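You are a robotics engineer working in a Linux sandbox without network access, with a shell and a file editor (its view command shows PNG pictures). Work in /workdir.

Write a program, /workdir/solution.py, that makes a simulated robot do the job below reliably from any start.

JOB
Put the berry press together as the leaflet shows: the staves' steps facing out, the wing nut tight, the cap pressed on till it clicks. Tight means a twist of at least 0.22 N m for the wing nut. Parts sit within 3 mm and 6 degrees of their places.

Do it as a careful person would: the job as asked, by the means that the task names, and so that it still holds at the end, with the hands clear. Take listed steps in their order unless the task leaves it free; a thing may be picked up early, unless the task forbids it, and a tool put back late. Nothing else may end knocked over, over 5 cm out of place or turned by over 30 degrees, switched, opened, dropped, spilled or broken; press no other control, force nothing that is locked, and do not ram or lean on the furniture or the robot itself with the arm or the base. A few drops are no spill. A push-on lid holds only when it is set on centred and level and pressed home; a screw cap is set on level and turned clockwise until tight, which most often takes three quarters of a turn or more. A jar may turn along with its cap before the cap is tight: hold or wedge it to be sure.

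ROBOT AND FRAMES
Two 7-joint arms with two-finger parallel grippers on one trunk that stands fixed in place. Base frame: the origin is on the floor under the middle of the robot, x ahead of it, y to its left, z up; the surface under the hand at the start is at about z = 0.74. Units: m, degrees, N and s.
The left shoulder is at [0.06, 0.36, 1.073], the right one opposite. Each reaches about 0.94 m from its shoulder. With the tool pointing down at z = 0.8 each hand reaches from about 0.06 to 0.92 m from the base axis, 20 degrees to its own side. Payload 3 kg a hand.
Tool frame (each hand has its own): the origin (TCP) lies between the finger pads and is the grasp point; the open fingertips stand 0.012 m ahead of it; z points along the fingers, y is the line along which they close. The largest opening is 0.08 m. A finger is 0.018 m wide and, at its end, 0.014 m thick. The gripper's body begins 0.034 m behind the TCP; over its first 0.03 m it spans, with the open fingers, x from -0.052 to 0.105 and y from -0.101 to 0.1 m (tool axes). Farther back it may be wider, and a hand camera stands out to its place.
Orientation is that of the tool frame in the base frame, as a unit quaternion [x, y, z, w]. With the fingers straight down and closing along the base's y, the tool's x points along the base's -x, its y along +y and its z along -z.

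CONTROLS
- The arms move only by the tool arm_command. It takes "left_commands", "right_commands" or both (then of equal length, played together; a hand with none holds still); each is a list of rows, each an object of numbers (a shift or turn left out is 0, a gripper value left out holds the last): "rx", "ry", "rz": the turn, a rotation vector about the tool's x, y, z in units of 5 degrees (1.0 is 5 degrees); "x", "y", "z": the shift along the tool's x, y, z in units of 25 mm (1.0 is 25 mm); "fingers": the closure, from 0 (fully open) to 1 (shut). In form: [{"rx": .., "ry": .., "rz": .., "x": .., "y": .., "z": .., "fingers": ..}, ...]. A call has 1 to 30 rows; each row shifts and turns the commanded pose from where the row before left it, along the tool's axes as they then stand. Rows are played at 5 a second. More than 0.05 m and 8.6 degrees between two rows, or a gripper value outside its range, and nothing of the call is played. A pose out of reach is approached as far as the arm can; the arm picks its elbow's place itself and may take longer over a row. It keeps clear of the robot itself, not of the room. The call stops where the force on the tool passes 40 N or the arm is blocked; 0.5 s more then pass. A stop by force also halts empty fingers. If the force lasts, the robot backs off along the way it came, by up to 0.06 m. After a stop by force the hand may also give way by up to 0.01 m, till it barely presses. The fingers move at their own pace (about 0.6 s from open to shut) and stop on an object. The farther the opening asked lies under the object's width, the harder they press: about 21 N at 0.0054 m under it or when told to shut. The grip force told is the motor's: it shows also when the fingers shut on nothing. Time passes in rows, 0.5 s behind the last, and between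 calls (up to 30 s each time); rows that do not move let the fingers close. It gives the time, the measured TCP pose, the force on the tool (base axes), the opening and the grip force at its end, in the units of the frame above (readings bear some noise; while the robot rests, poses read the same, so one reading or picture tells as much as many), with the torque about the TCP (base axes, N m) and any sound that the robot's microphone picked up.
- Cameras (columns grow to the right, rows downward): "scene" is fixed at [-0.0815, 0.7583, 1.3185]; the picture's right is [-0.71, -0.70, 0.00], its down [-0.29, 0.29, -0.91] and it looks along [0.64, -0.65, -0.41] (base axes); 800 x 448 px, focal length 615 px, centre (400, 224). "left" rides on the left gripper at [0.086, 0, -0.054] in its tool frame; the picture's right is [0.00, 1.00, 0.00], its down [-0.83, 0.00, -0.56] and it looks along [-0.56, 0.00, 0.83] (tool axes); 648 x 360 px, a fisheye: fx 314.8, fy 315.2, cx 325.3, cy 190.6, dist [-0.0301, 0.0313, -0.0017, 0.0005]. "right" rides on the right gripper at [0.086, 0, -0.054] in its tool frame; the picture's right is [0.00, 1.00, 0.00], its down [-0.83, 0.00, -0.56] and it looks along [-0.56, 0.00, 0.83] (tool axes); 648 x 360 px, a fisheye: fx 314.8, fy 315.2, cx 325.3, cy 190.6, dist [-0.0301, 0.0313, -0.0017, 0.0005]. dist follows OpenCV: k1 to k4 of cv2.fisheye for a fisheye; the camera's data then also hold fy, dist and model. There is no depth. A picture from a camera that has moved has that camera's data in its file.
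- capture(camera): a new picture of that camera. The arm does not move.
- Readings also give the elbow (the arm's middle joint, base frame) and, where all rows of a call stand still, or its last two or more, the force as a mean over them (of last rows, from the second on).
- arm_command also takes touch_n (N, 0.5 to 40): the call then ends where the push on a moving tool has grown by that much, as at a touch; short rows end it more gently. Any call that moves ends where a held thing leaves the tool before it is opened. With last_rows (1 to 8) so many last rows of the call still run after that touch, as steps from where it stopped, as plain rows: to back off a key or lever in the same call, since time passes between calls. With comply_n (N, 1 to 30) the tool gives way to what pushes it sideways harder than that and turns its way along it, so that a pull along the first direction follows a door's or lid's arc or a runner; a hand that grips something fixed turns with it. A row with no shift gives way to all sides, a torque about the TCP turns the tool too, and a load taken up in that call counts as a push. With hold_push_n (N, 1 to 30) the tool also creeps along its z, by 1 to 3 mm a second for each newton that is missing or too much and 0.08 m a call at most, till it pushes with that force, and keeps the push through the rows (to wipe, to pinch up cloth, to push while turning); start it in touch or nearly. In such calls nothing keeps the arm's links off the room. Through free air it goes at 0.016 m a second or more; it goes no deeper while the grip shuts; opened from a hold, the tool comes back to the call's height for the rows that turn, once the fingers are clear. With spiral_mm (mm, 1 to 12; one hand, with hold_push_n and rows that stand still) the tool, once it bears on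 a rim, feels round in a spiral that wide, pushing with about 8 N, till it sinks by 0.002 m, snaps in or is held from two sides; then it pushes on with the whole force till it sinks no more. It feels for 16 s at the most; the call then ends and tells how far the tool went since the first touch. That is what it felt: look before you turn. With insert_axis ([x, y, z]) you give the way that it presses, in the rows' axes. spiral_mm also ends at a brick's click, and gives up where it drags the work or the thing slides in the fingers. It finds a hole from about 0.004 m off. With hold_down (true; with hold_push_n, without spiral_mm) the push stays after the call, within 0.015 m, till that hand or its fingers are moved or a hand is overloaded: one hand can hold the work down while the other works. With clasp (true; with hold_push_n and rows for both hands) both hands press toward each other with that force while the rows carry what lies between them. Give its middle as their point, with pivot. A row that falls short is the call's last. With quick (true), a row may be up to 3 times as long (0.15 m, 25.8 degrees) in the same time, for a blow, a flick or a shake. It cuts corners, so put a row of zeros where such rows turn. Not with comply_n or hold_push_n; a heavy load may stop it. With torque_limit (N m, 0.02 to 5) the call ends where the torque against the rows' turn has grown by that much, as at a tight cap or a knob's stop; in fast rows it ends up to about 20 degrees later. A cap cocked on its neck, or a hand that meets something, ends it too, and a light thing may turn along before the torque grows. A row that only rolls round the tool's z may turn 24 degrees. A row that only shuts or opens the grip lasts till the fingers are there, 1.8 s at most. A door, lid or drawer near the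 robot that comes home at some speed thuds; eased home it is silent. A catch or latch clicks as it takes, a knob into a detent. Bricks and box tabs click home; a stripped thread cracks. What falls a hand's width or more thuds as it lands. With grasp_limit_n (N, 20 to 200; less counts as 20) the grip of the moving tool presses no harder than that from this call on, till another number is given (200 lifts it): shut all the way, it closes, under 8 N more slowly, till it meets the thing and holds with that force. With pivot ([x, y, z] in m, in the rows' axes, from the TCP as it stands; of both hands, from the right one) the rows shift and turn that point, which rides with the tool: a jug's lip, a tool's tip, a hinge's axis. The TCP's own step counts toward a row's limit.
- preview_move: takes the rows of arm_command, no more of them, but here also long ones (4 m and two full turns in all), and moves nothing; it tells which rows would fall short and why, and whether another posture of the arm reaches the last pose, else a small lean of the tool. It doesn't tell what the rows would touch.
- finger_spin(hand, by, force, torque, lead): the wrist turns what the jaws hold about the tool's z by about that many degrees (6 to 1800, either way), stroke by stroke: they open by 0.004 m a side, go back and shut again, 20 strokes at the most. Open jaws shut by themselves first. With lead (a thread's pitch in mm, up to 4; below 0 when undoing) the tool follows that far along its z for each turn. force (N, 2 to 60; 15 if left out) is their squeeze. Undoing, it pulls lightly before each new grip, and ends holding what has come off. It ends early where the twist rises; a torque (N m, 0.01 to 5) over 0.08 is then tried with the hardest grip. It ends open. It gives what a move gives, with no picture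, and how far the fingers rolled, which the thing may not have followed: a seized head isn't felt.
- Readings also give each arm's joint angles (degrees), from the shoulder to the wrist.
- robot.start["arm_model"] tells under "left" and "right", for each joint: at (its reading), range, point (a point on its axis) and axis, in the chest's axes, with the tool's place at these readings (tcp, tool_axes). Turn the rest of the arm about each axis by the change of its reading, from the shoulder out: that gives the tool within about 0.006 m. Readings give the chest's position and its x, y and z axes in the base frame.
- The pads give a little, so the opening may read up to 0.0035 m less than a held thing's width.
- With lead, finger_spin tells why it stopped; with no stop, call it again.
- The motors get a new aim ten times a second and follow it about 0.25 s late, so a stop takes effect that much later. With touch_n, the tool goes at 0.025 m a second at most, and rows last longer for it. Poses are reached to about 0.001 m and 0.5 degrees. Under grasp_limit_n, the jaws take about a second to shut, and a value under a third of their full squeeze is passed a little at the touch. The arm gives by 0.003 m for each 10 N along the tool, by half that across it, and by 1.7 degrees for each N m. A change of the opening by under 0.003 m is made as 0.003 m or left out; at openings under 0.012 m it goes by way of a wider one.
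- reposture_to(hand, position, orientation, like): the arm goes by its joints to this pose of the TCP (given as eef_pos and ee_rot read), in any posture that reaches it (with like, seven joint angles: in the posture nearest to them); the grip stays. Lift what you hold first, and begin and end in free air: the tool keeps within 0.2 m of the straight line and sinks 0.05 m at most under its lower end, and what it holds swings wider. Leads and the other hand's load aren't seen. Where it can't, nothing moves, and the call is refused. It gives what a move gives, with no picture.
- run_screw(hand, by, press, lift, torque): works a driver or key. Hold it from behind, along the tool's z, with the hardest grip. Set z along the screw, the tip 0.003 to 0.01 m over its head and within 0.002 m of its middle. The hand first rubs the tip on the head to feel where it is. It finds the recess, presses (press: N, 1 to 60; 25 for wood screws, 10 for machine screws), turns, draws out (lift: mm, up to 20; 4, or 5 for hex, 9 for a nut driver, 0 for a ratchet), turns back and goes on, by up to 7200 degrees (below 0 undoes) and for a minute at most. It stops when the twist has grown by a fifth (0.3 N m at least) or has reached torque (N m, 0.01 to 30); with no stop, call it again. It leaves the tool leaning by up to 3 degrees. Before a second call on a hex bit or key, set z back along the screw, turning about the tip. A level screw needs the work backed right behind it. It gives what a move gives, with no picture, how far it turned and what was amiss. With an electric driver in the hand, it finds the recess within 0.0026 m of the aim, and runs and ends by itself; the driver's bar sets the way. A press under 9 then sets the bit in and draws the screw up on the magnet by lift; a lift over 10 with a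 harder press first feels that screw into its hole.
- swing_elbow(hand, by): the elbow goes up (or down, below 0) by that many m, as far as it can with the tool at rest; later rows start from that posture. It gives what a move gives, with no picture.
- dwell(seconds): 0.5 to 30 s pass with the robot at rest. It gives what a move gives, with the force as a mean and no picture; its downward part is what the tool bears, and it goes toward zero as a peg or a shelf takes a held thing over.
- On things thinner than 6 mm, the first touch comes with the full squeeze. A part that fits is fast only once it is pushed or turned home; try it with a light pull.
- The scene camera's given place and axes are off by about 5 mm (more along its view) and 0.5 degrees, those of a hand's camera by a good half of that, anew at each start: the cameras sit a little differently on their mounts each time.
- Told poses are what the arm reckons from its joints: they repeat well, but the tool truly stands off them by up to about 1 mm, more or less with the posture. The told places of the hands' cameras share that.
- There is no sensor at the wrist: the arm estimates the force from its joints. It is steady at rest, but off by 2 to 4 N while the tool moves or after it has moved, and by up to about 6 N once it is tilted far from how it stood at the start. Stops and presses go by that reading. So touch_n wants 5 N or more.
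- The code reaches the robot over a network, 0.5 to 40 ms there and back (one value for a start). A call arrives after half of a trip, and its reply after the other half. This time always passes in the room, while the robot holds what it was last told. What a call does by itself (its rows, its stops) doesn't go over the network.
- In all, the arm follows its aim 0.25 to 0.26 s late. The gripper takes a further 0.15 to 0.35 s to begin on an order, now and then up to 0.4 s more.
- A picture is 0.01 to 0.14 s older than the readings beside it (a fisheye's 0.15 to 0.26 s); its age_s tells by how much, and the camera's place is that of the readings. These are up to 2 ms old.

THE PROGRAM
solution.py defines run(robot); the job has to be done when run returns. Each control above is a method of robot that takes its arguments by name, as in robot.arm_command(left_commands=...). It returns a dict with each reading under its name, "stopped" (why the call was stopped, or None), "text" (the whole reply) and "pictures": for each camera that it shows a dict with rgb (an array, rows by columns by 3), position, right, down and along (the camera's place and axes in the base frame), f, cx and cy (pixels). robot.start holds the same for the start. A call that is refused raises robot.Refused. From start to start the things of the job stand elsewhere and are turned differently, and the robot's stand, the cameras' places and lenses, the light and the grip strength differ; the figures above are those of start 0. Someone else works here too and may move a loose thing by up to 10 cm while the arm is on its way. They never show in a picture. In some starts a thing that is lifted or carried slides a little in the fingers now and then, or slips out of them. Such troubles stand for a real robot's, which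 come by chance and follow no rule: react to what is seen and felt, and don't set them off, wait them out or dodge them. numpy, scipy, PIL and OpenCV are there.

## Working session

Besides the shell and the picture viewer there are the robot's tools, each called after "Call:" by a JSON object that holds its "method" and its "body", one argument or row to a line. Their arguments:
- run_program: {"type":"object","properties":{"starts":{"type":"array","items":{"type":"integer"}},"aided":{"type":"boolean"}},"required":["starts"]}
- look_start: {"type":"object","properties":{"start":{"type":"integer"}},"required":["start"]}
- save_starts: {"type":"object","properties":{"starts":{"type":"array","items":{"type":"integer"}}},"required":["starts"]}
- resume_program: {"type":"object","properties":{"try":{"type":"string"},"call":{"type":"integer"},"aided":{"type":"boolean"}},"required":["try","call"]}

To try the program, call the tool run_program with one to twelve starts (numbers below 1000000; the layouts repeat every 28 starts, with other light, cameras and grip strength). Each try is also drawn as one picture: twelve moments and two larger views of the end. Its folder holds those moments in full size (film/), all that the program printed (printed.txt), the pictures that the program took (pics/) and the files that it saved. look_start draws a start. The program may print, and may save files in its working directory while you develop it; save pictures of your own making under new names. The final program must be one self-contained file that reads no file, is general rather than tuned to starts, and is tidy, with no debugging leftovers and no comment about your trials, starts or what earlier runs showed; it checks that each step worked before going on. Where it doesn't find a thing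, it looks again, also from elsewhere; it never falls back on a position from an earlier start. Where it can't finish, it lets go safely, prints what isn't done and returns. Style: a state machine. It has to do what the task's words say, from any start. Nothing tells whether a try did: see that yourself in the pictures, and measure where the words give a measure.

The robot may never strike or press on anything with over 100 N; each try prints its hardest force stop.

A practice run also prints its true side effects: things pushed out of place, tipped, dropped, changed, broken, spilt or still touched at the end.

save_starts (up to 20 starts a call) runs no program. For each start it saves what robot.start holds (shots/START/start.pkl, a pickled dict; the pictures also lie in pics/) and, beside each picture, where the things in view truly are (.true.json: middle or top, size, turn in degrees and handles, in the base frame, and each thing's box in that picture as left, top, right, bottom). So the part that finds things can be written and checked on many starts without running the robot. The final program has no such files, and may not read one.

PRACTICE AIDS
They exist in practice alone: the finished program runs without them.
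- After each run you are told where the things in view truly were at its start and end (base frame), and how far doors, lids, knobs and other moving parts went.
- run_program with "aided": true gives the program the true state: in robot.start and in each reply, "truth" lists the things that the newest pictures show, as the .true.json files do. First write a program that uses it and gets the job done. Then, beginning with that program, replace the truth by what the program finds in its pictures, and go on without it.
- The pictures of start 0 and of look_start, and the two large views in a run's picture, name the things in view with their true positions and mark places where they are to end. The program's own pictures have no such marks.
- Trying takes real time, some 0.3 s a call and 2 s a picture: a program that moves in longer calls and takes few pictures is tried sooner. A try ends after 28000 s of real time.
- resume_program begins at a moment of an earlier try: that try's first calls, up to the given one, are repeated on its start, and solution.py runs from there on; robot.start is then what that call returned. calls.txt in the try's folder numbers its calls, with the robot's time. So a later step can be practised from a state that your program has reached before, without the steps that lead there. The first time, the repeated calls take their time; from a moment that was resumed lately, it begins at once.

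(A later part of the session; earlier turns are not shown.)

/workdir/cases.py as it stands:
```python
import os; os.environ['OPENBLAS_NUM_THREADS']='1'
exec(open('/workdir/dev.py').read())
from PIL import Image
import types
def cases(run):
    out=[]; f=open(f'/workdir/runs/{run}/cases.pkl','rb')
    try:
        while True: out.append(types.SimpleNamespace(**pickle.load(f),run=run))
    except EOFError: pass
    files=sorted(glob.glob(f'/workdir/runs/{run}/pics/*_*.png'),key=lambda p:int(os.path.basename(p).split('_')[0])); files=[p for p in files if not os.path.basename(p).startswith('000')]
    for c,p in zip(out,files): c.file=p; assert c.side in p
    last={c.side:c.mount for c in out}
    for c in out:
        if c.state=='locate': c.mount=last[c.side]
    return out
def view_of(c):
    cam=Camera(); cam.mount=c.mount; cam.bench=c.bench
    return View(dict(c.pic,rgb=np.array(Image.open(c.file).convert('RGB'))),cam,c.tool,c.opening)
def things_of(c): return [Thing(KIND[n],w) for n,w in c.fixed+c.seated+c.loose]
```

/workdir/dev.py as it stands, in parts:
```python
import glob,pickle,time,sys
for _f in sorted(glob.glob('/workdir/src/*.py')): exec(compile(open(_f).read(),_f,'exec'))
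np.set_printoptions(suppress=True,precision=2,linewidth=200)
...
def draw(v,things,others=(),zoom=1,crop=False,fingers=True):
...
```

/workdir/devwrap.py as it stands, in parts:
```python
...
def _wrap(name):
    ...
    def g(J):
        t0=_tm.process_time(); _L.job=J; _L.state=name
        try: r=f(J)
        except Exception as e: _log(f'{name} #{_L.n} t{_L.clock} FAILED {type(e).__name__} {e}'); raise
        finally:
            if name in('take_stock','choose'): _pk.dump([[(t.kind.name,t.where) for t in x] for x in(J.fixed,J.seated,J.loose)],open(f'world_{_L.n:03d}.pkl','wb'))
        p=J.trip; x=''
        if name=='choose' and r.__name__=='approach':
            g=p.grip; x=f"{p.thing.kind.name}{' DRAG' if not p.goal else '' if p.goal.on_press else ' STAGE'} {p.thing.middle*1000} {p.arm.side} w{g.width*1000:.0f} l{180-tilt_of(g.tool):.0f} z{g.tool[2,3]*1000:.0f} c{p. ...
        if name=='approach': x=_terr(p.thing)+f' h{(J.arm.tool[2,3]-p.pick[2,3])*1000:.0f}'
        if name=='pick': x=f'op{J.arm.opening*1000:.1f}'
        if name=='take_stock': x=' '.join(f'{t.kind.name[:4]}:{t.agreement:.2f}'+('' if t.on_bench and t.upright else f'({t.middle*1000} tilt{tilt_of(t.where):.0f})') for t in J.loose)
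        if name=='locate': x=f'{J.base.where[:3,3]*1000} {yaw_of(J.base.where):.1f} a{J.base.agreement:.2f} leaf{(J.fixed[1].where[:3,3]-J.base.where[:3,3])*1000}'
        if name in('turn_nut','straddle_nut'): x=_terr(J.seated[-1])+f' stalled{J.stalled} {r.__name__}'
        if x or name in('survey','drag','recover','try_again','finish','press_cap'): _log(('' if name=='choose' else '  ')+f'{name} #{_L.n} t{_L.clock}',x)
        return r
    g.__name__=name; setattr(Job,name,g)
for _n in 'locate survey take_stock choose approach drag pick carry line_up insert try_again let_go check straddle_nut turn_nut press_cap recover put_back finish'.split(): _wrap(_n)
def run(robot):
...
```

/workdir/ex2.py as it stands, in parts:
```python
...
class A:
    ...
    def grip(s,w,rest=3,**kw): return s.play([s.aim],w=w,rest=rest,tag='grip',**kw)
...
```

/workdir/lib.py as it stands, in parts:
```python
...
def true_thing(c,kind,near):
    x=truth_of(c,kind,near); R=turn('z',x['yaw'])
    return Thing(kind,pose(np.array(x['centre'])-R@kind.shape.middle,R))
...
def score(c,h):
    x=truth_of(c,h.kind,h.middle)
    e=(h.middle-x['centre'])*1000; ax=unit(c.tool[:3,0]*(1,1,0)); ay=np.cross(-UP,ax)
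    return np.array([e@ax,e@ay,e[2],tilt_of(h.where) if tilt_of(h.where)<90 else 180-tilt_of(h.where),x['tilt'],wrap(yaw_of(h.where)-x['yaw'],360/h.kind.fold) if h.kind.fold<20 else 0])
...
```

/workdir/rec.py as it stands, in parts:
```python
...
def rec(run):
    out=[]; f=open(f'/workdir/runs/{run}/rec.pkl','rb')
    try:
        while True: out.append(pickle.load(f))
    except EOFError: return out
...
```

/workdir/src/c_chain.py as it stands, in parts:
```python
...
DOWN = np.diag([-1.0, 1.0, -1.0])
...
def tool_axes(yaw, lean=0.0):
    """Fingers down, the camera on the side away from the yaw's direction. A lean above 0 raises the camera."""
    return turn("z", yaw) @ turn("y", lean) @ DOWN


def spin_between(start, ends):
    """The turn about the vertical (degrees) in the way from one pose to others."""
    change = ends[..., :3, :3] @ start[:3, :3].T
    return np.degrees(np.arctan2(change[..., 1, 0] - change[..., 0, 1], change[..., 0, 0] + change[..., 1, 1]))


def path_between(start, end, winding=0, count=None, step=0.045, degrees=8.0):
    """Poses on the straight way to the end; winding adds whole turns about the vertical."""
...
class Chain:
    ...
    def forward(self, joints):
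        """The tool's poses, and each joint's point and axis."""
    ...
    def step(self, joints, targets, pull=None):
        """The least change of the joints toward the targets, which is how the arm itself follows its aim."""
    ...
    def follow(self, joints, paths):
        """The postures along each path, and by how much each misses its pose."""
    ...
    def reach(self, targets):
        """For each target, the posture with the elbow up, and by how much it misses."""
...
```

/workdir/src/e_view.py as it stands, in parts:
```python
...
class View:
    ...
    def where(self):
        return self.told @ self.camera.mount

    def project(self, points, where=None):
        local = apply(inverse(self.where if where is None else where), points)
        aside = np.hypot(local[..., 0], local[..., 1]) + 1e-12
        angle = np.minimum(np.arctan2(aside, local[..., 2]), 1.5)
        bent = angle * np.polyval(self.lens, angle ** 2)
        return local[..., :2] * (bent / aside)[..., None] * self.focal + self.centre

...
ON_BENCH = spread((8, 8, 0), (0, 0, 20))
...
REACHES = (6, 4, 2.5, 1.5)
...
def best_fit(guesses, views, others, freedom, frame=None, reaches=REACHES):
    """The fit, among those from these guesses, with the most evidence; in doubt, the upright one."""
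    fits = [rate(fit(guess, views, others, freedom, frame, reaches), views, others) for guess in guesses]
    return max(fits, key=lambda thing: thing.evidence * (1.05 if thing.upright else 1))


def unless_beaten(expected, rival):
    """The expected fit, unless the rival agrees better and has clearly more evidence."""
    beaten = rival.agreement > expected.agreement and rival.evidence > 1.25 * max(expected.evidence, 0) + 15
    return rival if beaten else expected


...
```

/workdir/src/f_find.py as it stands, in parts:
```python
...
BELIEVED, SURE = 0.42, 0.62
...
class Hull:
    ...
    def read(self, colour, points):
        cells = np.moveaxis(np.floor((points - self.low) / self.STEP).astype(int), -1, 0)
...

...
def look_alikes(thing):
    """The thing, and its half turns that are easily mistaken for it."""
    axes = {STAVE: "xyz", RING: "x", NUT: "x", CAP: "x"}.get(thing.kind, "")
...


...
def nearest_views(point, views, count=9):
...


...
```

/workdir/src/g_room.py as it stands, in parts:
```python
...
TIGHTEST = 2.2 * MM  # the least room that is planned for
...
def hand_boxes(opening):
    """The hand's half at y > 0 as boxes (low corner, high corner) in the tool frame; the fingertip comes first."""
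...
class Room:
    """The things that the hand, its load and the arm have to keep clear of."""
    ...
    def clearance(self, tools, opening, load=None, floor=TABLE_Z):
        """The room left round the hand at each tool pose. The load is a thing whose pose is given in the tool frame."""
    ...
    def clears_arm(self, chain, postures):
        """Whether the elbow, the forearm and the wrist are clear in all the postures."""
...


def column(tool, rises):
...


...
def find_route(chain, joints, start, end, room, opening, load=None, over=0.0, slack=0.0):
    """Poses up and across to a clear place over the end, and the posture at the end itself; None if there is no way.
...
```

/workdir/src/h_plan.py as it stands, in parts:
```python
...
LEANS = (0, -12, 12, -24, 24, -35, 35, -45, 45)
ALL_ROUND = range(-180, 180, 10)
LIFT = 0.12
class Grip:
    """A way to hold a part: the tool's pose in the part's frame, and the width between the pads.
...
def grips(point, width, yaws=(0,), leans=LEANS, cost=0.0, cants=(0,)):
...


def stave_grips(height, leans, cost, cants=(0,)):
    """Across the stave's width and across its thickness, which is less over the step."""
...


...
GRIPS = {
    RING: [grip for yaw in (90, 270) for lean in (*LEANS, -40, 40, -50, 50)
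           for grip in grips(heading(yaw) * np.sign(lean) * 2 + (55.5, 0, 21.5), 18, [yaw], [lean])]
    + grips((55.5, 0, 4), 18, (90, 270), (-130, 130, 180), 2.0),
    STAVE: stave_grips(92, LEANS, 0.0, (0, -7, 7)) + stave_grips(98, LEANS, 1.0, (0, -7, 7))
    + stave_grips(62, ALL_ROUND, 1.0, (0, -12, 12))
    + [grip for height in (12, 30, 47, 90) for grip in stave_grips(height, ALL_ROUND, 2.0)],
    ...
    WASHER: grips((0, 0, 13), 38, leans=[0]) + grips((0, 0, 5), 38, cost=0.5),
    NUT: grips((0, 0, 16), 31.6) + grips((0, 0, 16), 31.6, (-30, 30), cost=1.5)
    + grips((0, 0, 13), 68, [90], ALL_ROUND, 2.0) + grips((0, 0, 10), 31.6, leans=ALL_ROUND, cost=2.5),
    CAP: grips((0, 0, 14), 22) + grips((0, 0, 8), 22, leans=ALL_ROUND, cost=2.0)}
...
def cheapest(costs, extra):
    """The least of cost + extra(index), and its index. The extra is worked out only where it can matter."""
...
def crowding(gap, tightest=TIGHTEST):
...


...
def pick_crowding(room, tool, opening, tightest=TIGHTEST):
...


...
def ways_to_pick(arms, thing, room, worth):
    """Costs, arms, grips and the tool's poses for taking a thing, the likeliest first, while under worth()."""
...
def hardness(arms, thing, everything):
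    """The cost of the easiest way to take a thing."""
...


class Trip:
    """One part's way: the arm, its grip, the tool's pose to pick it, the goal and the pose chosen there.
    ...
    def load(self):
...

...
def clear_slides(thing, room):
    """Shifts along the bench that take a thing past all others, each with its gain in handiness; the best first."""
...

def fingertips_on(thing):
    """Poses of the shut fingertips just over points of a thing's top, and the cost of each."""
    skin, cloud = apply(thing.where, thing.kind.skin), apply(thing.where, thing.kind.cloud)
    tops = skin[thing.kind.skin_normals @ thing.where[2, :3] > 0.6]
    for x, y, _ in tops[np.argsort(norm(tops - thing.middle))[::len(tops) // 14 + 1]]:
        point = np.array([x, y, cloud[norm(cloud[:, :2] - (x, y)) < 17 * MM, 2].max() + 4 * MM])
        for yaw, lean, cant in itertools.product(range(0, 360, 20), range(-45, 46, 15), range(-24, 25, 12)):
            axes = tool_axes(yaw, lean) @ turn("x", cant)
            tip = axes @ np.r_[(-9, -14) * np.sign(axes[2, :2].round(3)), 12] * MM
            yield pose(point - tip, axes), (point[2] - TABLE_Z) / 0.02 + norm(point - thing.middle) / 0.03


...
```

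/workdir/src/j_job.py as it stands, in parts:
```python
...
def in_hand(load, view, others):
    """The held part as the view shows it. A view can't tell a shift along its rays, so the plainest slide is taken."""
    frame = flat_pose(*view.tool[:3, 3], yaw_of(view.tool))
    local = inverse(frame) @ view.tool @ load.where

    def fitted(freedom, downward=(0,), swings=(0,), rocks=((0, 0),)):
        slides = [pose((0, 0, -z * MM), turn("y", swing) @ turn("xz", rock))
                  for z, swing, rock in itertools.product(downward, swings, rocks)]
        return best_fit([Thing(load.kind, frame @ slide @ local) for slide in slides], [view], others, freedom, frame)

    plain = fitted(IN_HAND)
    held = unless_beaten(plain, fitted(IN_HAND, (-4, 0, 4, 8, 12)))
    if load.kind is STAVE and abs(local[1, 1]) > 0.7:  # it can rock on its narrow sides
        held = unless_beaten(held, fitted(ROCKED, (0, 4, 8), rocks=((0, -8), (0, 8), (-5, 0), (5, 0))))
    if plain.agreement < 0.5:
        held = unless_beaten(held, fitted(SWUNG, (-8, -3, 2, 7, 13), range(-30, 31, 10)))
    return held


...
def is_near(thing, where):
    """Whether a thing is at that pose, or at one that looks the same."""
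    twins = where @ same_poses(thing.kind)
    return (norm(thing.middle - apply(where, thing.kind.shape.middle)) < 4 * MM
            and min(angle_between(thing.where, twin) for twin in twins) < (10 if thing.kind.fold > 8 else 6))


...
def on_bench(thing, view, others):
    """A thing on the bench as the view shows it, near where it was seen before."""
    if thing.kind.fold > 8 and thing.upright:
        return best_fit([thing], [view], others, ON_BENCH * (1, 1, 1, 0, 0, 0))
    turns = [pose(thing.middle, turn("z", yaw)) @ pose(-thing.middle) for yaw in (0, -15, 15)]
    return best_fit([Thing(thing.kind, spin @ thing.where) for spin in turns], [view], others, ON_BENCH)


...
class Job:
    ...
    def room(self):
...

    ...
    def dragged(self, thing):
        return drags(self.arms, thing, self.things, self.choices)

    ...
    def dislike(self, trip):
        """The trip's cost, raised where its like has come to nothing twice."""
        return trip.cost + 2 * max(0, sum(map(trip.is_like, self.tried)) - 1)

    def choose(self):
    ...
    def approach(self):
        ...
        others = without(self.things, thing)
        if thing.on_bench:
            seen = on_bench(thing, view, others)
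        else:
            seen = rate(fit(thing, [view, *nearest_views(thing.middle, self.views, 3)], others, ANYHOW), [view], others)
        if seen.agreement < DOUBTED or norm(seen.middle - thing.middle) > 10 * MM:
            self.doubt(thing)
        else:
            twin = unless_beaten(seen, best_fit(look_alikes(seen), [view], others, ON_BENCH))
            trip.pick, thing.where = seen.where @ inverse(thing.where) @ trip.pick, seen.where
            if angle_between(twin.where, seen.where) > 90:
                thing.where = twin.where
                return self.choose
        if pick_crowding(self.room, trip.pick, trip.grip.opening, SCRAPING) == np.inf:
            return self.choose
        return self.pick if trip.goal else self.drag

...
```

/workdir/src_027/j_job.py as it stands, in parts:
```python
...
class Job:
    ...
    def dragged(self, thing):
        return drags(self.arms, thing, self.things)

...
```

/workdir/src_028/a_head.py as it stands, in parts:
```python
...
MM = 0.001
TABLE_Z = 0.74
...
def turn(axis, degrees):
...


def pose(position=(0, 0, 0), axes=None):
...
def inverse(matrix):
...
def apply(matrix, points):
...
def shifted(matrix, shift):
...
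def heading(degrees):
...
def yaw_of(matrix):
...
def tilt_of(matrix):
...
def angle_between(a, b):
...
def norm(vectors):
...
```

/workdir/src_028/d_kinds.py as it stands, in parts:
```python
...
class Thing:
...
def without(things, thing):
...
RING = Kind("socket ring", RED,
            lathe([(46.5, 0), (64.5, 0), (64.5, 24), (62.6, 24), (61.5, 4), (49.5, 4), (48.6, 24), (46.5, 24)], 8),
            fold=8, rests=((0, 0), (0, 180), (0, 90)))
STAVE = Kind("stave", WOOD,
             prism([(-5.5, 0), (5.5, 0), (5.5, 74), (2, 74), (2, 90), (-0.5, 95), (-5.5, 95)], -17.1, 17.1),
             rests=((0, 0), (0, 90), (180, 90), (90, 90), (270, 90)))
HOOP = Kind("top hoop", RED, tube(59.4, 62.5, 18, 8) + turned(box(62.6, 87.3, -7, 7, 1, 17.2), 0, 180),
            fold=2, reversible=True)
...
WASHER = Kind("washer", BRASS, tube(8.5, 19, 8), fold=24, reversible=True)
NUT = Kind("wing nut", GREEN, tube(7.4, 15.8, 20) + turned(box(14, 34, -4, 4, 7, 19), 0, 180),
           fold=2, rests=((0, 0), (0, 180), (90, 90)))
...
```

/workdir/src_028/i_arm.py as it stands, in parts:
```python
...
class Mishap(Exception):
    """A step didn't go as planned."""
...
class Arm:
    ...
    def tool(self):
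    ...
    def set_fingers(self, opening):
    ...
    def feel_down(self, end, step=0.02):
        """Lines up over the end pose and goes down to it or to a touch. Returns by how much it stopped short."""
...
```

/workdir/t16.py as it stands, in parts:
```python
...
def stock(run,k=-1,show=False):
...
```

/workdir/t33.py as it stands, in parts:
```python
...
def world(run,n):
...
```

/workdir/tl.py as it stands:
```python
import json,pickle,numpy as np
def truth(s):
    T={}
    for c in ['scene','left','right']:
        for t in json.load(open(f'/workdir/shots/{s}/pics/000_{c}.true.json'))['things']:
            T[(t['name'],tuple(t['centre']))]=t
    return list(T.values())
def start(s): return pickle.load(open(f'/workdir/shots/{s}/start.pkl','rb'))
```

```bash
cd /workdir; cat > ed.py <<'E'
def sub(p,a,b):
    p='/workdir/src/'+p+'.py'; s=open(p).read(); assert s.count(a)==1,(p,a,s.count(a)); open(p,'w').write(s.replace(a,b))
E
python - <<'E'
from ed import sub
sub('h_plan',"LEANS = (0, -12, 12, -24, 24, -35, 35, -45, 45)","LEANS = (0, -6, 6, -12, 12, -18, 18, -24, 24, -35, 35, -45, 45)")
sub('h_plan',"""    tips = abs(wanted[..., 2, :3]) @ (9 * MM, 40 * MM, 12 * MM)
    lifts = np.maximum(0, TABLE_Z + 1.7 * MM + tips - wanted[..., 2, 3])
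""","""    tips = np.array([hand_boxes(grip.opening)[0, 1:] for grip in holds])
    lifts = np.maximum(0, TABLE_Z + 1.7 * MM + (abs(wanted[..., 2, :3]) * tips).sum(2) - wanted[..., 2, 3])
""")
sub('h_plan',"""        cost, twin = cheapest(costs, lambda k: pick_crowding(room, tools[k], grip.opening))
""","""        cost, twin = cheapest(costs, lambda k: pick_crowding(room, arm, tools[k], grip.opening))
""")
sub('h_plan',"""def pick_crowding(room, tool, opening, tightest=TIGHTEST):
    cost = crowding(room.clearance(tool[None], opening)[0], tightest)
    if cost < np.inf:
        above = room.clearance(column(tool, np.arange(0.015, 0.16, 0.02)), opening).min()
        cost = max(cost, crowding(above, tightest))
    return cost
""",'''def pick_crowding(room, arm, tool, opening, tightest=TIGHTEST):
    """The cost of the little room that the hand has on its way down to a pose."""
    gap = room.clearance(tool[None], opening)[0]
    if gap >= tightest:
        gap = min(gap, room.clearance(column(tool, np.arange(0.015, 0.16, 0.02)), opening).min())
    if gap >= tightest and room.clears_arm(arm.chain, arm.chain.reach(tool[None])[0]):
        return crowding(gap, tightest)
    return np.inf
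''')
sub('h_plan',"pick_crowding(others, end, 0.0)","pick_crowding(others, arm, end, 0.0)")
sub('h_plan',"""    starts = list(itertools.islice((start for start in starts if pick_crowding(room, start[2], 0.0) < np.inf), 150))
""","""    starts = list(itertools.islice((start for start in starts if pick_crowding(room, *start[1:], 0.0) < np.inf), 150))
""")
sub('j_job',"pick_crowding(self.room, trip.pick,","pick_crowding(self.room, arm, trip.pick,")
sub('g_room','''        """Whether the elbow, the forearm and the wrist are clear in all the postures."""
        joints = chain.forward(postures)[1]
        links = np.linspace(joints[:, 3], joints[:, 4], 5).reshape(-1, 3)
        return min(self.tree.query(links, distance_upper_bound=0.1)[0].min(), links[:, 2].min() - TABLE_Z) > 0.08
''','''        """Whether the forearm, which bulges to one side toward the wrist, is clear in all the postures."""
        _, joints, axes = chain.forward(postures)
        forearm = np.linspace(joints[:, 3], joints[:, 4], 7)
        links = np.concatenate([forearm, forearm[3:] + 0.08 * axes[:, 5]]).reshape(-1, 3)
        return min(self.tree.query(links, distance_upper_bound=0.1)[0].min(), links[:, 2].min() - TABLE_Z) > 0.072
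''')
sub('j_job',"""        if not there or not trip.goal:
            return there
        return find_route(""","""        if not there:
            return False
        if not trip.goal:
            slide = path_between(*trip.ends, step=0.02)
            return others.clears_arm(arm.chain, arm.chain.follow(there[1][None], slide[None])[0][0])
        return find_route(""")
sub('i_arm',"            if why and not stop_at:\n","            if why and (\"blocked\" in why or not stop_at):\n")
sub('j_job',"""    def drag(self):
        self.arm.feel_down(self.trip.pick)
        self.arm.drag((self.trip.ends[1] - self.trip.ends[0])[:3, 3])
        return self.survey

    def pick(self):
        trip, arm = self.trip, self.arm
        if arm.feel_down(trip.pick) > 3 * MM:
            raise Mishap(f"the hand met something over the {trip.thing.kind.name}")
        arm.set_fingers(0)
""","""    def reach_down(self):
        trip = self.trip
        if self.arm.feel_down(trip.pick) > 3 * MM:
            raise Mishap(f"the hand met something over the {trip.thing.kind.name}")
        return self.grasp if trip.goal else self.drag

    def drag(self):
        self.arm.drag((self.trip.ends[1] - self.trip.ends[0])[:3, 3])
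        return self.survey

    def grasp(self):
        trip, arm = self.trip, self.arm
        arm.set_fingers(0)
""")
sub('j_job',"        return self.pick if trip.goal else self.drag\n","        return self.reach_down\n")
E
sed -i "s/approach drag pick carry/approach reach_down drag grasp carry/; s/if name=='pick': x=/if name=='grasp': x=/" devwrap.py
grep -h 'stopped' -r --include=calls.txt runs/029_start53 | head -2; python - <<'E'
from rec import rec
import collections,re,glob
C=collections.Counter()
for r in glob.glob('runs/02[789]*'):
    for n,kw,x in rec(r[5:]):
        if x.get('stopped'): C[re.sub(r'[-\d.]+|left|right','',x['stopped'])[:110],tuple(k for k in kw if k in('touch_n','torque_limit'))]+=1
for k,v in C.items(): print(v,k)
E
export OPENBLAS_NUM_THREADS=1; python t33.py 029_start64 40 washer | sed -n 3,12p | sed 's/np.float64//g' | cut -c1-250
```

```text
25 ('stopped in row  ( hand): the held thing  the tool; the commanded pose is now the measured one', ())
123 ('stopped in row  ( hand): the force on the tool changed by as much as was asked; the commanded pose now lies on', ('touch_n',))
34 ('stopped in row  ( hand): the torque grew by the amount asked; the commanded pose is now the measured one', ('torque_limit',))
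10 ('stopped in row  ( hand): the arm was blocked (forearm on something outside); the commanded pose is now the mea', ('touch_n',))
6 ('stopped in row  ( hand): the arm was blocked; the commanded pose is now the measured one', ('touch_n',))
1 ('stopped in row  ( hand): the arm was blocked; the commanded pose is now the measured one', ())
5 ('stopped in row  ( hand): the arm was blocked (forearm on something outside); the commanded pose is now the mea', ())
{'sock0': (0.3), 'pres1': (0.3), 'top 2': (1.0), 'stav3': (1.6), 'stav4': (0.5), 'stav5': (0.4), 'stav6': (0.5), 'stav7': (0.3), 'stav8': (3.1), 'stav9': (0.4), 'stav10': (0.3), 'spac11': (0.3), 'spac12': (0.7), 'wing13': (0.4), 'wash14': inf, 'cap15
now inf
0 0 inf 9 13 | 0 30 inf 0 6 | 0 60 inf -2 -1 | 0 90 inf -2 -2 | 0 120 inf -2 -0 | 0 150 inf -2 -0 | 0 180 inf -2 -2 | 0 210 inf -2 -1 | 0 240 inf -2 -1 | 0 270 inf -2 -2 | 0 300 inf -2 -0 | 0 330 inf 9 13 | 
12 0 inf 0 12 | 12 30 inf 0 7 | 12 60 inf -2 -2 | 12 90 inf -2 -2 | 12 120 inf -2 2 | 12 150 0.8 0 12 | 12 180 0.8 0 12 | 12 210 inf 0 2 | 12 240 inf -2 0 | 12 270 inf -2 -2 | 12 300 inf -2 -2 | 12 330 inf 0 8 | 
24 0 inf -2 -1 | 24 30 inf -2 -2 | 24 60 inf -2 -2 | 24 90 inf -2 -2 | 24 120 inf -2 0 | 24 150 1.3 0 0 | 24 180 1.4 0 0 | 24 210 inf 0 0 | 24 240 inf -2 0 | 24 270 2.9 -2 -2 | 24 300 inf -2 -2 | 24 330 inf -2 -2 | 
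```

```bash
cd /workdir; f(){ grep -E -B${3:-1} 'FAILED' runs/029_start$1/log.txt | cut -c1-${2:-130}; }; grep -B12 "isn't seen in its place" runs/029_start56/log.txt | cut -c1-170; grep -A6 "isn't seen in its place" runs/029_start56/log.txt | cut -c1-170;  grep -B3 "didn't close" runs/029_start5{3,7}/log.txt | cut -c22-170; grep -c try_again runs/029*/log.txt; grep -h -E 'STAGE|DRAG' runs/029_start5{3,6,7}/log.txt | cut -c1-110
```

```text
  pick #429 t952.1 op37.0
    #431 lin in_hand a0.84 seen[-0. -0.  2.] 1 true slide[ 1.6 -0.6  0.6] tilt0/0 err[-1.6  0.6  1.4] dy0
    #433 ins in_hand a0.84 seen[ 0.  -0.   1.9] 1 true slide[ 1.6 -0.5  0.6] tilt1/1 err[-1.5  0.5  1.3] dy0
    #435 let in_hand a0.82 seen[-0.1 -0.1  1.5] 1 true slide[ 2.1 -0.3 -0.1] tilt1/1 err[-2.2  0.2  1.6] dy0
    #438 seated washer True a0.74 sh0.76 d[0.1 0.6 1.1] 1.2 e[1.4 0.9 0. ] dy0 tilt0/0 true[680.  49. 887.]
choose #438 t969.1 wing nut [ 827.4 -420.1  750. ] right w32 l0 z16 c0.3 cpu1.1
  approach #442 t979.2 e[1.4 0.7 0. ] dy-1 tilt0/0 true[ 826. -420.  750.] h115
  pick #444 t986.4 op31.7
    #447 lin in_hand a0.81 seen[-0.1 -0.   0.3] 1 true slide[ 2.3 -0.4 -0.6] tilt0/0 err[-2.4  0.4  0.9] dy-1
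    #449 ins in_hand a0.77 seen[-0.1  0.5  0.2] 1 true slide[ 1.7  0.3 -0.2] tilt1/1 err[-1.8  0.2  0.4] dy-0
    #451 let in_hand a0.57 seen[-1.4  0.2 -0.2] 6 true slide[ 1.2 -0.5 -1.3] tilt3/1 err[-2.6  0.7  1.1] dy-8
    #454 seated wing nut False a0.77 sh0.69 d[-0.2  0.9  0.8] 7.3 e[ 1.4 -0.1  0. ] dy-8 tilt0/0 true[680.  50. 912.]
check #454 t1003.7 FAILED Mishap the wing nut isn't seen in its place
check #454 t1003.7 FAILED Mishap the wing nut isn't seen in its place
  recover #455 t1004.8 
  survey #493 t1062.2 
    #493 seated wing nut False a0.58 sh0.84 d[-0.4  0.1  1. ] 6.9 e[ 1.4 -0.1  0. ] dy-8 tilt0/0 true[680.  50. 912.]
  take_stock #493 t1062.2 rack:0.59 cap:0.75
  straddle_nut #496 t1094.6 e[ 1.4 -0.1  0.9] dy1 tilt0/0 true[680.  50. 912.] stalledFalse turn_nut
  turn_nut #501 t1105.2 e[ 1.4 -0.1  1.6] dy-0 tilt0/0 true[680.  50. 911.] stalledFalse turn_nut
txt-    #467 seated stave True a0.87 sh0.40 d[ 0.9  0.5 -0.4] 0.9 e[-0.5  0.2 -0.5] dy-0 tilt0/0 true[719. -39. 827.]
txt-choose #467 t1026.6 top hoop [ 786.7 -406.2  749. ] right w14 l0 z14 c3.3 cpu0.9
txt-  approach #472 t1039.2 e[-1.1 -0.   0. ] dy0 tilt0/0 true[ 788. -406.  749.] h115
txt:pick #475 t1047.5 FAILED Mishap the fingers didn't close on the top hoop

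txt-    #437 seated stave True a0.92 sh0.45 d[ 1.2 -0.1 -0. ] 0.5 e[-0.1  0.2 -0.5] dy-0 tilt0/0 true[680.  45. 827.]
txt-choose #437 t1047.9 stave [873.  440.7 787.5] left w34 l12 z98 c4.2 cpu2.4
txt-  approach #439 t1056.8 e[ 8.8 -2.7  0.5] dy-38 tilt0/0 true[865. 441. 787.] h75
txt:pick #442 t1064.9 FAILED Mishap the fingers didn't close on the stave
runs/029_start53/log.txt:0
runs/029_start54/log.txt:1
runs/029_start56/log.txt:3
runs/029_start57/log.txt:1
runs/029_start62/log.txt:4
runs/029_start64/log.txt:0
choose #202 t430.5 stave DRAG [847.3  68.1 745.5] left w0 l101 z34 c0.4 cpu17.6
choose #248 t540.7 stave STAGE [794.8  98.2 745.5] left w34 l100 z12 c17.0 cpu0.6
choose #300 t648.7 stave STAGE [ 451.6 -123.6  745.5] left w34 l50 z62 c7.2 cpu3.7
choose #204 t450.4 stave STAGE [480.7 300.6 757.1] left w11 l50 z62 c13.5 cpu2.0
choose #41 t65.1 wing nut DRAG [820.8  11.4 750. ] right w0 l15 z38 c-1.0 cpu18.1
choose #89 t186.2 wing nut DRAG [820.7  10.9 750. ] right w0 l15 z38 c-1.0 cpu18.2
choose #136 t301.9 wing nut DRAG [819.9  10.6 750. ] right w0 l15 z38 c-1.0 cpu26.3
choose #184 t419.7 wing nut DRAG [820.   10.2 750. ] right w0 l15 z38 c-1.0 cpu16.6
choose #233 t538.9 wing nut DRAG [819.5  10.2 750. ] right w0 l15 z38 c-1.0 cpu18.6
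choose #281 t657.0 wing nut DRAG [819.5   9.7 750. ] right w0 l15 z38 c-1.0 cpu29.1
choose #329 t774.8 wing nut DRAG [819.4   9.6 750. ] right w0 l19 z40 c0.7 cpu30.8
choose #481 t1124.9 stave STAGE [891.4 493.1 745.5] left w34 l120 z12 c18.5 cpu0.6
choose #527 t1220.6 stave STAGE [831.9 437.  745.5] left w34 l90 z62 c14.2 cpu1.1
choose #580 t1333.4 stave STAGE [451.6 -22.5 745.5] right w34 l45 z92 c6.8 cpu5.9
choose #967 t2173.7 wing nut STAGE [ 622.1 -113.1  755.8] left w68 l70 z13 c8.1 cpu1.4
```

```bash
cd /workdir; grep -A22 "didn't close" runs/029_start53/log.txt | grep choose | cut -c1-120 | head -1; sed -n 1,12p runs/029_start57/log.txt | cut -c1-170; python rec.py 029_start57 44 50 | cut -c1-210; cat > v9.py <<'E'
exec(open('lib.py').read())
# picture at call n with the trip's thing drawn: python v9.py RUN:n,n
ims=[]
for a in sys.argv[1:]:
    r,ns=a.split(':'); C={c.n:c for c in cases(r)}
    for n in ns.split(','):
        c=C[int(n)]; v=view_of(c); t=Thing(KIND[c.trip['kind']],c.trip['where']); O=[x for x in things_of(c) if norm(x.middle-t.middle)>1e-4]
        im=draw(v,[t],O,zoom=2); p=(v.project(t.middle)*2).astype(int); y0=int(np.clip(p[1]-200,0,720-400)); x0=int(np.clip(p[0]-250,0,1296-500)); ims.append(im[y0:y0+400,x0:x0+500])
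Image.fromarray(np.hstack(ims)).save('o.png')
E
python - <<'E'
exec(open('/workdir/lib.py').read())
print([(c.n,c.state) for c in cases('029_start57') if c.state=='approach'][:12])
E
python v9.py 029_start57:45,439
```

```text
choose #515 t1109.3 top hoop [ 727.2 -412.2  749. ] right w14 l0 z14 c3.3 cpu0.8
  locate #41 t65.1 [680.  100.6 740. ] -0.1 a0.70 leaf[202.7  43.    0. ]
  take_stock #41 t65.1 rack:0.60 sock:0.65 pres:0.79 top :0.71 stav:0.69 stav:0.67 stav:0.75 stav:0.68 stav:0.73 stav:0.72 stav:0.71 stav:0.47 spac:0.74 spac:0.73 wing:0.
choose #41 t65.1 wing nut DRAG [820.8  11.4 750. ] right w0 l15 z38 c-1.0 cpu18.1
  approach #46 t107.8 e[-1.4  1.5  0. ] dy0 tilt0/0 true[820.  11. 750.] h91
    # 48  the force on the tool changed by as much as   [801.4   5.5 774. ] F [-0.3, 0.7, 1.8] T [-0.09, 0.04, 0.08] op 0.0
  drag #51 t127.7 
  survey #89 t186.2 
  take_stock #89 t186.2 rack:0.64 sock:0.63 pres:0.78 top :0.67 stav:0.69 stav:0.71 stav:0.60 stav:0.60 stav:0.72 stav:0.65 stav:0.70 stav:0.69 spac:0.77 spac:0.75 wing:0
choose #89 t186.2 wing nut DRAG [820.7  10.9 750. ] right w0 l15 z38 c-1.0 cpu18.2
  approach #93 t224.0 e[-1.4  1.1  0. ] dy-0 tilt0/0 true[820.  11. 750.] h91
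    # 95  the force on the tool changed by as much as   [800.9   4.7 774. ] F [-0.9, -0.1, 2.0] T [0.03, 0.05, 0.06] op 0.0
  drag #98 t243.5 
44 r 106.4 19 {}  [803.3   4.6 869.1] yaw40 lean14.8 op 0.0799 F [-1.4, 0.4, 1.0] Tz 0.04 [ 17  60  14  58 -11  47 -10]  
45 r 107.8 1 {} 1.0 [803.1   4.6 868.6] yaw40 lean14.8 op 0.0 F [-0.7, -0.4, 1.1] Tz 0.04 [ 17  60  14  58 -11  47 -10]  
46 capture []
47 r 112.9 9 {'touch_n': 8}  [800.8   5.2 778. ] yaw40 lean14.8 op 0.0 F [0.3, -0.6, 4.0] Tz 0.13 [ 18  70  13  53 -11  42 -11]  
48 r 115.4 11 {'touch_n': 8}  [801.4   5.5 774. ] yaw40 lean14.7 op 0.0 F [-0.3, 0.7, 1.8] Tz 0.08 [ 18  71  13  52 -11  42 -11] stopped in row 10 (right hand): the force on the tool changed by as mu 
49 r 121.9 30 {}  [633.8 -39.9 772.4] yaw40 lean14.8 op 0.0 F [0.7, 0.2, 0.8] Tz -0.09 [ 17  42  10 111 -14  13  -2]  
50 r 124.8 12 {}  [569.7 -56.3 771.4] yaw40 lean14.8 op 0.0 F [0.7, -0.1, 0.4] Tz -0.07 [ 19  35   8 124 -15   5   0]  
[(46, 'approach'), (93, 'approach'), (141, 'approach'), (189, 'approach'), (238, 'approach'), (286, 'approach'), (334, 'approach'), (383, 'approach'), (400, 'approach'), (413, 'approach'), (426, 'approach'), (439, 'approach')]Traceback (most recent call last):
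  File "/workdir/v9.py", line 7, in <module>
    c=C[int(n)]; v=view_of(c); t=Thing(KIND[c.trip['kind']],c.trip['where']); O=[x for x in things_of(c) if norm(x.middle-t.middle)>1e-4]
      ~^^^^^^^^
KeyError: 45
```

```bash
cd /workdir; cat > t34.py <<'E'
exec(open('t33.py').read().rsplit("if __name__",1)[0])
def tryit(run,n,kind,G):
    J=world(run,n); t=[t for t in J.loose if t.kind is kind][0]; out=[]
    GRIPS[kind]=G
    for cost,arm,grip,tool in ways_to_pick(J.arms,t,J.room,lambda:np.inf):
        out.append((round(cost,1),arm.side[0],'yaw',round(spin_between(pose(axes=DOWN),grip.tool)),'tilt',round(180-tilt_of(tool)),'gap',round(J.room.clearance(tool[None],grip.opening)[0]*1000,1),'z',round(grip.tool[2,3]*1000)))
    print(kind.name,len(out),*[' '.join(map(str,o)) for o in sorted(out)[:7]],sep='\n  ')
tryit('029_start57',41,NUT,grips((0,0,16),31.6,range(-40,41,10),range(-45,46,3),cants=(0,-7,7)))
tryit('029_start64',40,WASHER,grips((0,0,5),38,(0,7.5),range(-24,25,2)))
E
OPENBLAS_NUM_THREADS=1 python t34.py; python v9.py 029_start57:46,439
```

```text
wing nut
  17
  4.6 r yaw 0 tilt 22 gap 5.9 z 20
  5.0 r yaw 0 tilt 19 gap 6.9 z 20
  5.0 r yaw 10 tilt 22 gap 5.3 z 20
  5.1 r yaw 0 tilt 22 gap 5.9 z 20
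  5.2 r yaw 0 tilt 25 gap 4.1 z 21
  5.3 r yaw 0 tilt 19 gap 7.5 z 20
  5.6 r yaw -10 tilt 28 gap 4.2 z 21
washer
  0
```

View /workdir/o.png

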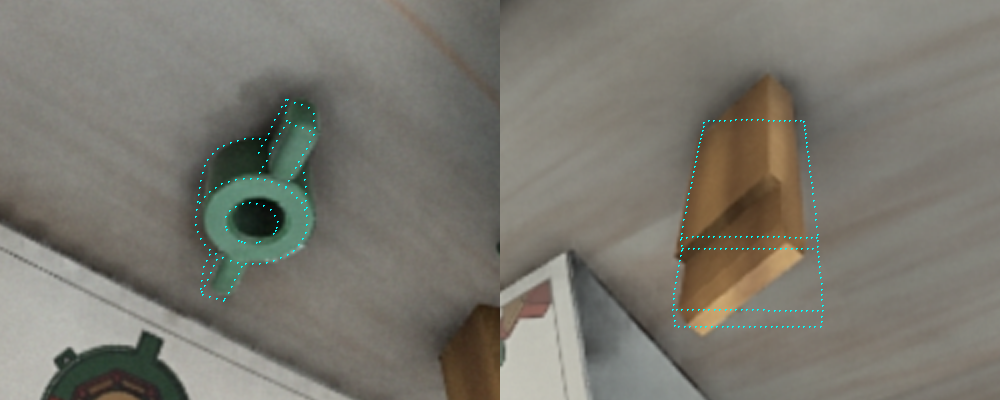

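```bash
cd /workdir; python - <<'E'
from ed import sub
s=open('src/h_plan.py').read(); i=s.index('def fingertips_on(thing):')
s=s[:i]+'''def spots_on_top(thing):
    """Points just over a thing's top to drag it by, each with a cost. Pressed beyond its foot, it would tip."""
    skin, cloud = apply(thing.where, thing.kind.skin), apply(thing.where, thing.kind.cloud)
    tops = skin[thing.kind.skin_normals @ thing.where[2, :3] > 0.6]
    foot, around = cloud[cloud[:, 2] < cloud[:, 2].min() + 1.5 * MM], np.array([heading(yaw) for yaw in ALL_ROUND]).T
    for x, y, _ in tops[np.argsort(norm(tops - thing.middle))[::len(tops) // 14 + 1]]:
        point = np.array([x, y, cloud[norm(cloud[:, :2] - (x, y)) < 17 * MM, 2].max() + 4 * MM])
        tips = ((foot - point) @ around).max(0).min() < 2 * MM
        yield point, (point[2] - TABLE_Z) / 0.02 + norm(point - thing.middle) / 0.03 + 4 * tips


def fingertips_at(point):
    """Poses of the tool with the lowest corner of its shut fingertips at a point."""
    for yaw, lean, cant in itertools.product(range(0, 360, 20), range(-45, 46, 15), range(-24, 25, 12)):
        axes = tool_axes(yaw, lean) @ turn("x", cant)
        yield pose(point - axes @ np.r_[(-9, -14) * np.sign(axes[2, :2].round(3)), 12] * MM, axes)


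def drags(arms, thing, everything):
    """Ways to drag a thing that can't be gripped where it lies, two for each spot on it; if it can be, to a grip."""
    def frees(shift):
        moved = Thing(thing.kind, shifted(thing.where, shift))
        return hardness(arms, moved, [moved, *without(everything, thing)]) < np.inf

    def starts(point):
        tools = np.array(list(fingertips_at(point)))
        trials = [(strain, arm, tool) for arm in arms for strain, tool in zip(arm.chain.strain(tools, LIFT), tools)]
        for strain, arm, tool in sorted(trials, key=lambda trial: trial[0]):
            if strain < np.inf and pick_crowding(room, arm, tool, 0.0) < np.inf:
                yield strain, arm, tool

    def ways(point, cost, slides):
        for strain, arm, tool in itertools.islice(starts(point), 12):
            ends = np.array([shifted(tool, shift) for _, shift in slides])
            for (gain, shift), end, end_strain in zip(slides, ends, arm.chain.strain(ends, LIFT)):
                if (end_strain < np.inf and pick_crowding(others, arm, end, 0.0) < np.inf
                        and others.clearance(path_between(tool, end, step=0.015), 0.0).min() > TIGHTEST):
                    grip = Grip(inverse(thing.where) @ tool, 0.0)
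                    yield Trip(cost + strain - 8 * gain, thing, arm, grip, tool, None, shifted(thing.where, shift))
                    break

    room, others = Room(everything), Room(without(everything, thing))
    slides, found = clear_slides(thing, others), []
    for chosen in ([slide for slide in slides if frees(slide[1])], [slide for slide in slides if slide[0] > 0.03]):
        for point, cost in spots_on_top(thing) if chosen and not found else ():
            found += itertools.islice(ways(point, cost, chosen), 2)
    return found
'''
open('src/h_plan.py','w').write(s)
sub('j_job',"drags(self.arms, thing, self.things, self.choices)","drags(self.arms, thing, self.things)")
sub('j_job','''        """The trip's cost, raised where its like has come to nothing twice."""
        return trip.cost + 2 * max(0, sum(map(trip.is_like, self.tried)) - 1)
''','''        """The trip's cost, raised where its like has come to nothing: a drag once, a carry twice."""
        return trip.cost + 2 * max(0, sum(map(trip.is_like, self.tried)) - bool(trip.goal))
''')
sub('h_plan',"""    NUT: grips((0, 0, 16), 31.6) + grips((0, 0, 16), 31.6, (-30, 30), cost=1.5)
""","""    NUT: grips((0, 0, 16), 31.6, cants=CANTS) + grips((0, 0, 16), 31.6, (-30, -15, 15, 30), cost=1.5, cants=CANTS)
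""")
sub('h_plan',"""    STAVE: stave_grips(92, LEANS, 0.0, (0, -7, 7)) + stave_grips(98, LEANS, 1.0, (0, -7, 7))
""","""    STAVE: stave_grips(92, LEANS, 0.0, CANTS) + stave_grips(98, LEANS, 1.0, CANTS)
""")
sub('h_plan',"ALL_ROUND = ","CANTS = (0, -7, 7)\nALL_ROUND = ")
sub('j_job',"""    if load.kind is STAVE and abs(local[1, 1]) > 0.7:  # it can rock on its narrow sides
""","""    if load.kind is NUT or (load.kind is STAVE and abs(local[1, 1]) > 0.7):  # these can rock between the pads
""")
sub('j_job','''    turns = [pose(thing.middle, turn("z", yaw)) @ pose(-thing.middle) for yaw in (0, -15, 15)]
    return best_fit([Thing(thing.kind, spin @ thing.where) for spin in turns], [view], others, ON_BENCH)
''','''    seen = fitted((0, -15, 15))
    return seen if seen.agreement > SURE else unless_beaten(seen, fitted(range(0, 360, 15)))
''')
sub('j_job','''    """A thing on the bench as the view shows it, near where it was seen before."""
''','''    """A thing on the bench as the view shows it, near where it was seen before."""
    def fitted(yaws):
        spins = [pose(thing.middle, turn("z", yaw)) @ pose(-thing.middle) for yaw in yaws]
        return best_fit([Thing(thing.kind, spin @ thing.where) for spin in spins], [view], others, ON_BENCH)

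''')
sub('j_job',"""            twin = unless_beaten(seen, best_fit(look_alikes(seen), [view], others, ON_BENCH))
            trip.pick, thing.where = seen.where @ inverse(thing.where) @ trip.pick, seen.where
            if angle_between(twin.where, seen.where) > 90:
                thing.where = twin.where
                return self.choose
""","""            planned = thing.where
            thing.where = unless_beaten(seen, best_fit(look_alikes(seen), [view], others, ON_BENCH)).where
            trip.pick = thing.where @ inverse(planned) @ trip.pick
            if angle_between(thing.where, planned) > 15:
                return self.choose
""")
sub('j_job',"< (10 if thing.kind.fold > 8 else 6))","< (6 if thing.kind in (RING, STAVE, HOOP) else 14))")
E
cat > t34.py <<'E'
exec(open('t33.py').read().rsplit("if __name__",1)[0])
J=world(sys.argv[1],int(sys.argv[2])); t0=time.time()
for i in range(int(sys.argv[3])): print(step(J),f'c{J.trip.cost:.1f}',round(time.time()-t0),flush=True)
E
export OPENBLAS_NUM_THREADS=1; python t34.py 029_start57 41 2 > o1.txt & python t34.py 029_start64 40 2; wait; cat o1.txt; python t16.py 029_start57:0 029_start57:7 2>&1 | tail -8;  python - <<'E'
exec(open('/workdir/lib.py').read())
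c=[c for c in cases('029_start57') if c.n==439][0]; t=Thing(STAVE,c.trip['where']); O=[x for x in things_of(c) if norm(x.middle-t.middle)>1e-4]
s=on_bench(t,view_of(c),O); print(s.agreement,score(c,s))
E
```

```text
was-DRAG:r l19 [-16. -58.] c0.1 40
soc:r w18 l40 z21 c8.3 c8.3 43
win-STAGE0:r w32 l18 z20 c5.9 c5.9 6
soc:r w18 l40 z21 c8.1 c8.1 9
Traceback (most recent call last):
  File "/workdir/t16.py", line 24, in <module>
    for r in sys.argv[1:]: stock(*r.split(':')[:1],*map(int,r.split(':')[1:]))
                           ~~~~~^^^^^^^^^^^^^^^^^^^^^^^^^^^^^^^^^^^^^^^^^^^^^^
  File "/workdir/t16.py", line 4, in stock
    J=Job(types.SimpleNamespace(start=tl.start(0))); K=things_of(c); J.base=K[0]; J.fixed=K[:3]; J.seated=K[3:3+len(c.seated)]; J.views=[view_of(g) for g in G]
                                                                            ~^^^
IndexError: list index out of range
0.5693820440707996 [  -7.8    1.5    0.5    0.     0.  -178.9]
```

```bash
cd /workdir; export OPENBLAS_NUM_THREADS=1; cat > t35.py <<'E'
exec(open('t16.py').read().split("if __name__")[0])
c=[c for c in cases('029_start57') if c.n==439][0]; t=Thing(STAVE,c.trip['where']); O=[x for x in things_of(c) if norm(x.middle-t.middle)>1e-4]; v=view_of(c)
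G=[Thing(STAVE,pose(t.middle,turn('z',y))@pose(-t.middle)@t.where) for y in range(0,360,15)]
for R in (REACHES,(9,6,*REACHES),(14,10,*REACHES)):
    t0=time.time(); s=best_fit(G,[v],O,ON_BENCH,reaches=R); print(R,s.agreement,score(c,s),time.time()-t0)
J=stock('029_start57',7); s=min(J.loose,key=lambda x:norm(x.middle-t.middle)); V=nearest_views(s.middle,J.views); print(len(V),s.middle,yaw_of(s.where),s.agreement,s.evidence)
tt=true_thing(c,STAVE,t.middle); b=best_fit([tt],V,without(J.things,s),ON_BENCH); print(b.agreement,b.evidence)
ims=[]
for v in V[:6]:
    im=draw(v,[s],without(J.things,s)); p=v.project(s.middle).astype(int); y0=int(np.clip(p[1]-70,0,360-140)); x0=int(np.clip(p[0]-70,0,648-140)); ims.append(cv2.resize(im[y0:y0+140,x0:x0+140],None,fx=2,fy=2))
Image.fromarray(np.hstack(ims)).save('o.png')
E
python t35.py; grep take_stock runs/029_start57/log.txt | sed -n 1,8p | cut -c1-150
```

```text
(6, 4, 2.5, 1.5) 0.5693820440707996 [  -7.8    1.5    0.5    0.     0.  -178.9] 0.2593264579772949
(9, 6, 6, 4, 2.5, 1.5) 0.5731676902766683 [  -8.     1.3    0.5    0.     0.  -178.6] 0.3621997833251953
(14, 10, 6, 4, 2.5, 1.5) 0.8439273260286552 [-0.   0.4  0.5  0.   0.   0.2] 0.3965456485748291
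029_start57 15.4 s
 rack0.65 sock0.64 pres0.80 top 0.68 stav0.71 stav0.63 stav0.74 stav0.64 stav0.74 stav0.67 stav0.71 stav0.48[BAD e8 dt0 [865. 441. 787.]] spac0.78 spac0.77 wing0.64 wash0.72 cap0.70
9 [0.9 0.4 0.8] 151.42266755144024 0.4756090969578751 270.8770320575224
0.669005281770644 612.5487677392691
  take_stock #41 t65.1 rack:0.60 sock:0.65 pres:0.79 top :0.71 stav:0.69 stav:0.67 stav:0.75 stav:0.68 stav:0.73 stav:0.72 stav:0.71 stav:0.47 spac:0.
  take_stock #89 t186.2 rack:0.64 sock:0.63 pres:0.78 top :0.67 stav:0.69 stav:0.71 stav:0.60 stav:0.60 stav:0.72 stav:0.65 stav:0.70 stav:0.69 spac:0
  take_stock #136 t301.9 rack:0.63 sock:0.64 pres:0.78 top :0.68 stav:0.69 stav:0.71 stav:0.60 stav:0.59 stav:0.73 stav:0.66 stav:0.70 stav:0.72 spac:
  take_stock #184 t419.7 rack:0.66 sock:0.64 pres:0.79 top :0.65 stav:0.67 stav:0.71 stav:0.60 stav:0.62 stav:0.73 stav:0.65 stav:0.69 stav:0.69 spac:
  take_stock #233 t538.9 rack:0.64 sock:0.65 pres:0.81 top :0.68 stav:0.70 stav:0.72 stav:0.63 stav:0.62 stav:0.69 stav:0.73 stav:0.71 stav:0.47 spac:
  take_stock #281 t657.0 rack:0.65 sock:0.63 pres:0.81 top :0.69 stav:0.69 stav:0.74 stav:0.58 stav:0.58 stav:0.72 stav:0.62 stav:0.69 stav:0.50 spac:
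  take_stock #329 t774.8 rack:0.65 sock:0.64 pres:0.79 top :0.66 stav:0.68 stav:0.71 stav:0.61 stav:0.60 stav:0.71 stav:0.65 stav:0.70 stav:0.71 spac:
  take_stock #378 t895.5 rack:0.65 sock:0.64 pres:0.80 top :0.68 stav:0.71 stav:0.63 stav:0.74 stav:0.64 stav:0.74 stav:0.67 stav:0.71 stav:0.48 spac:
```

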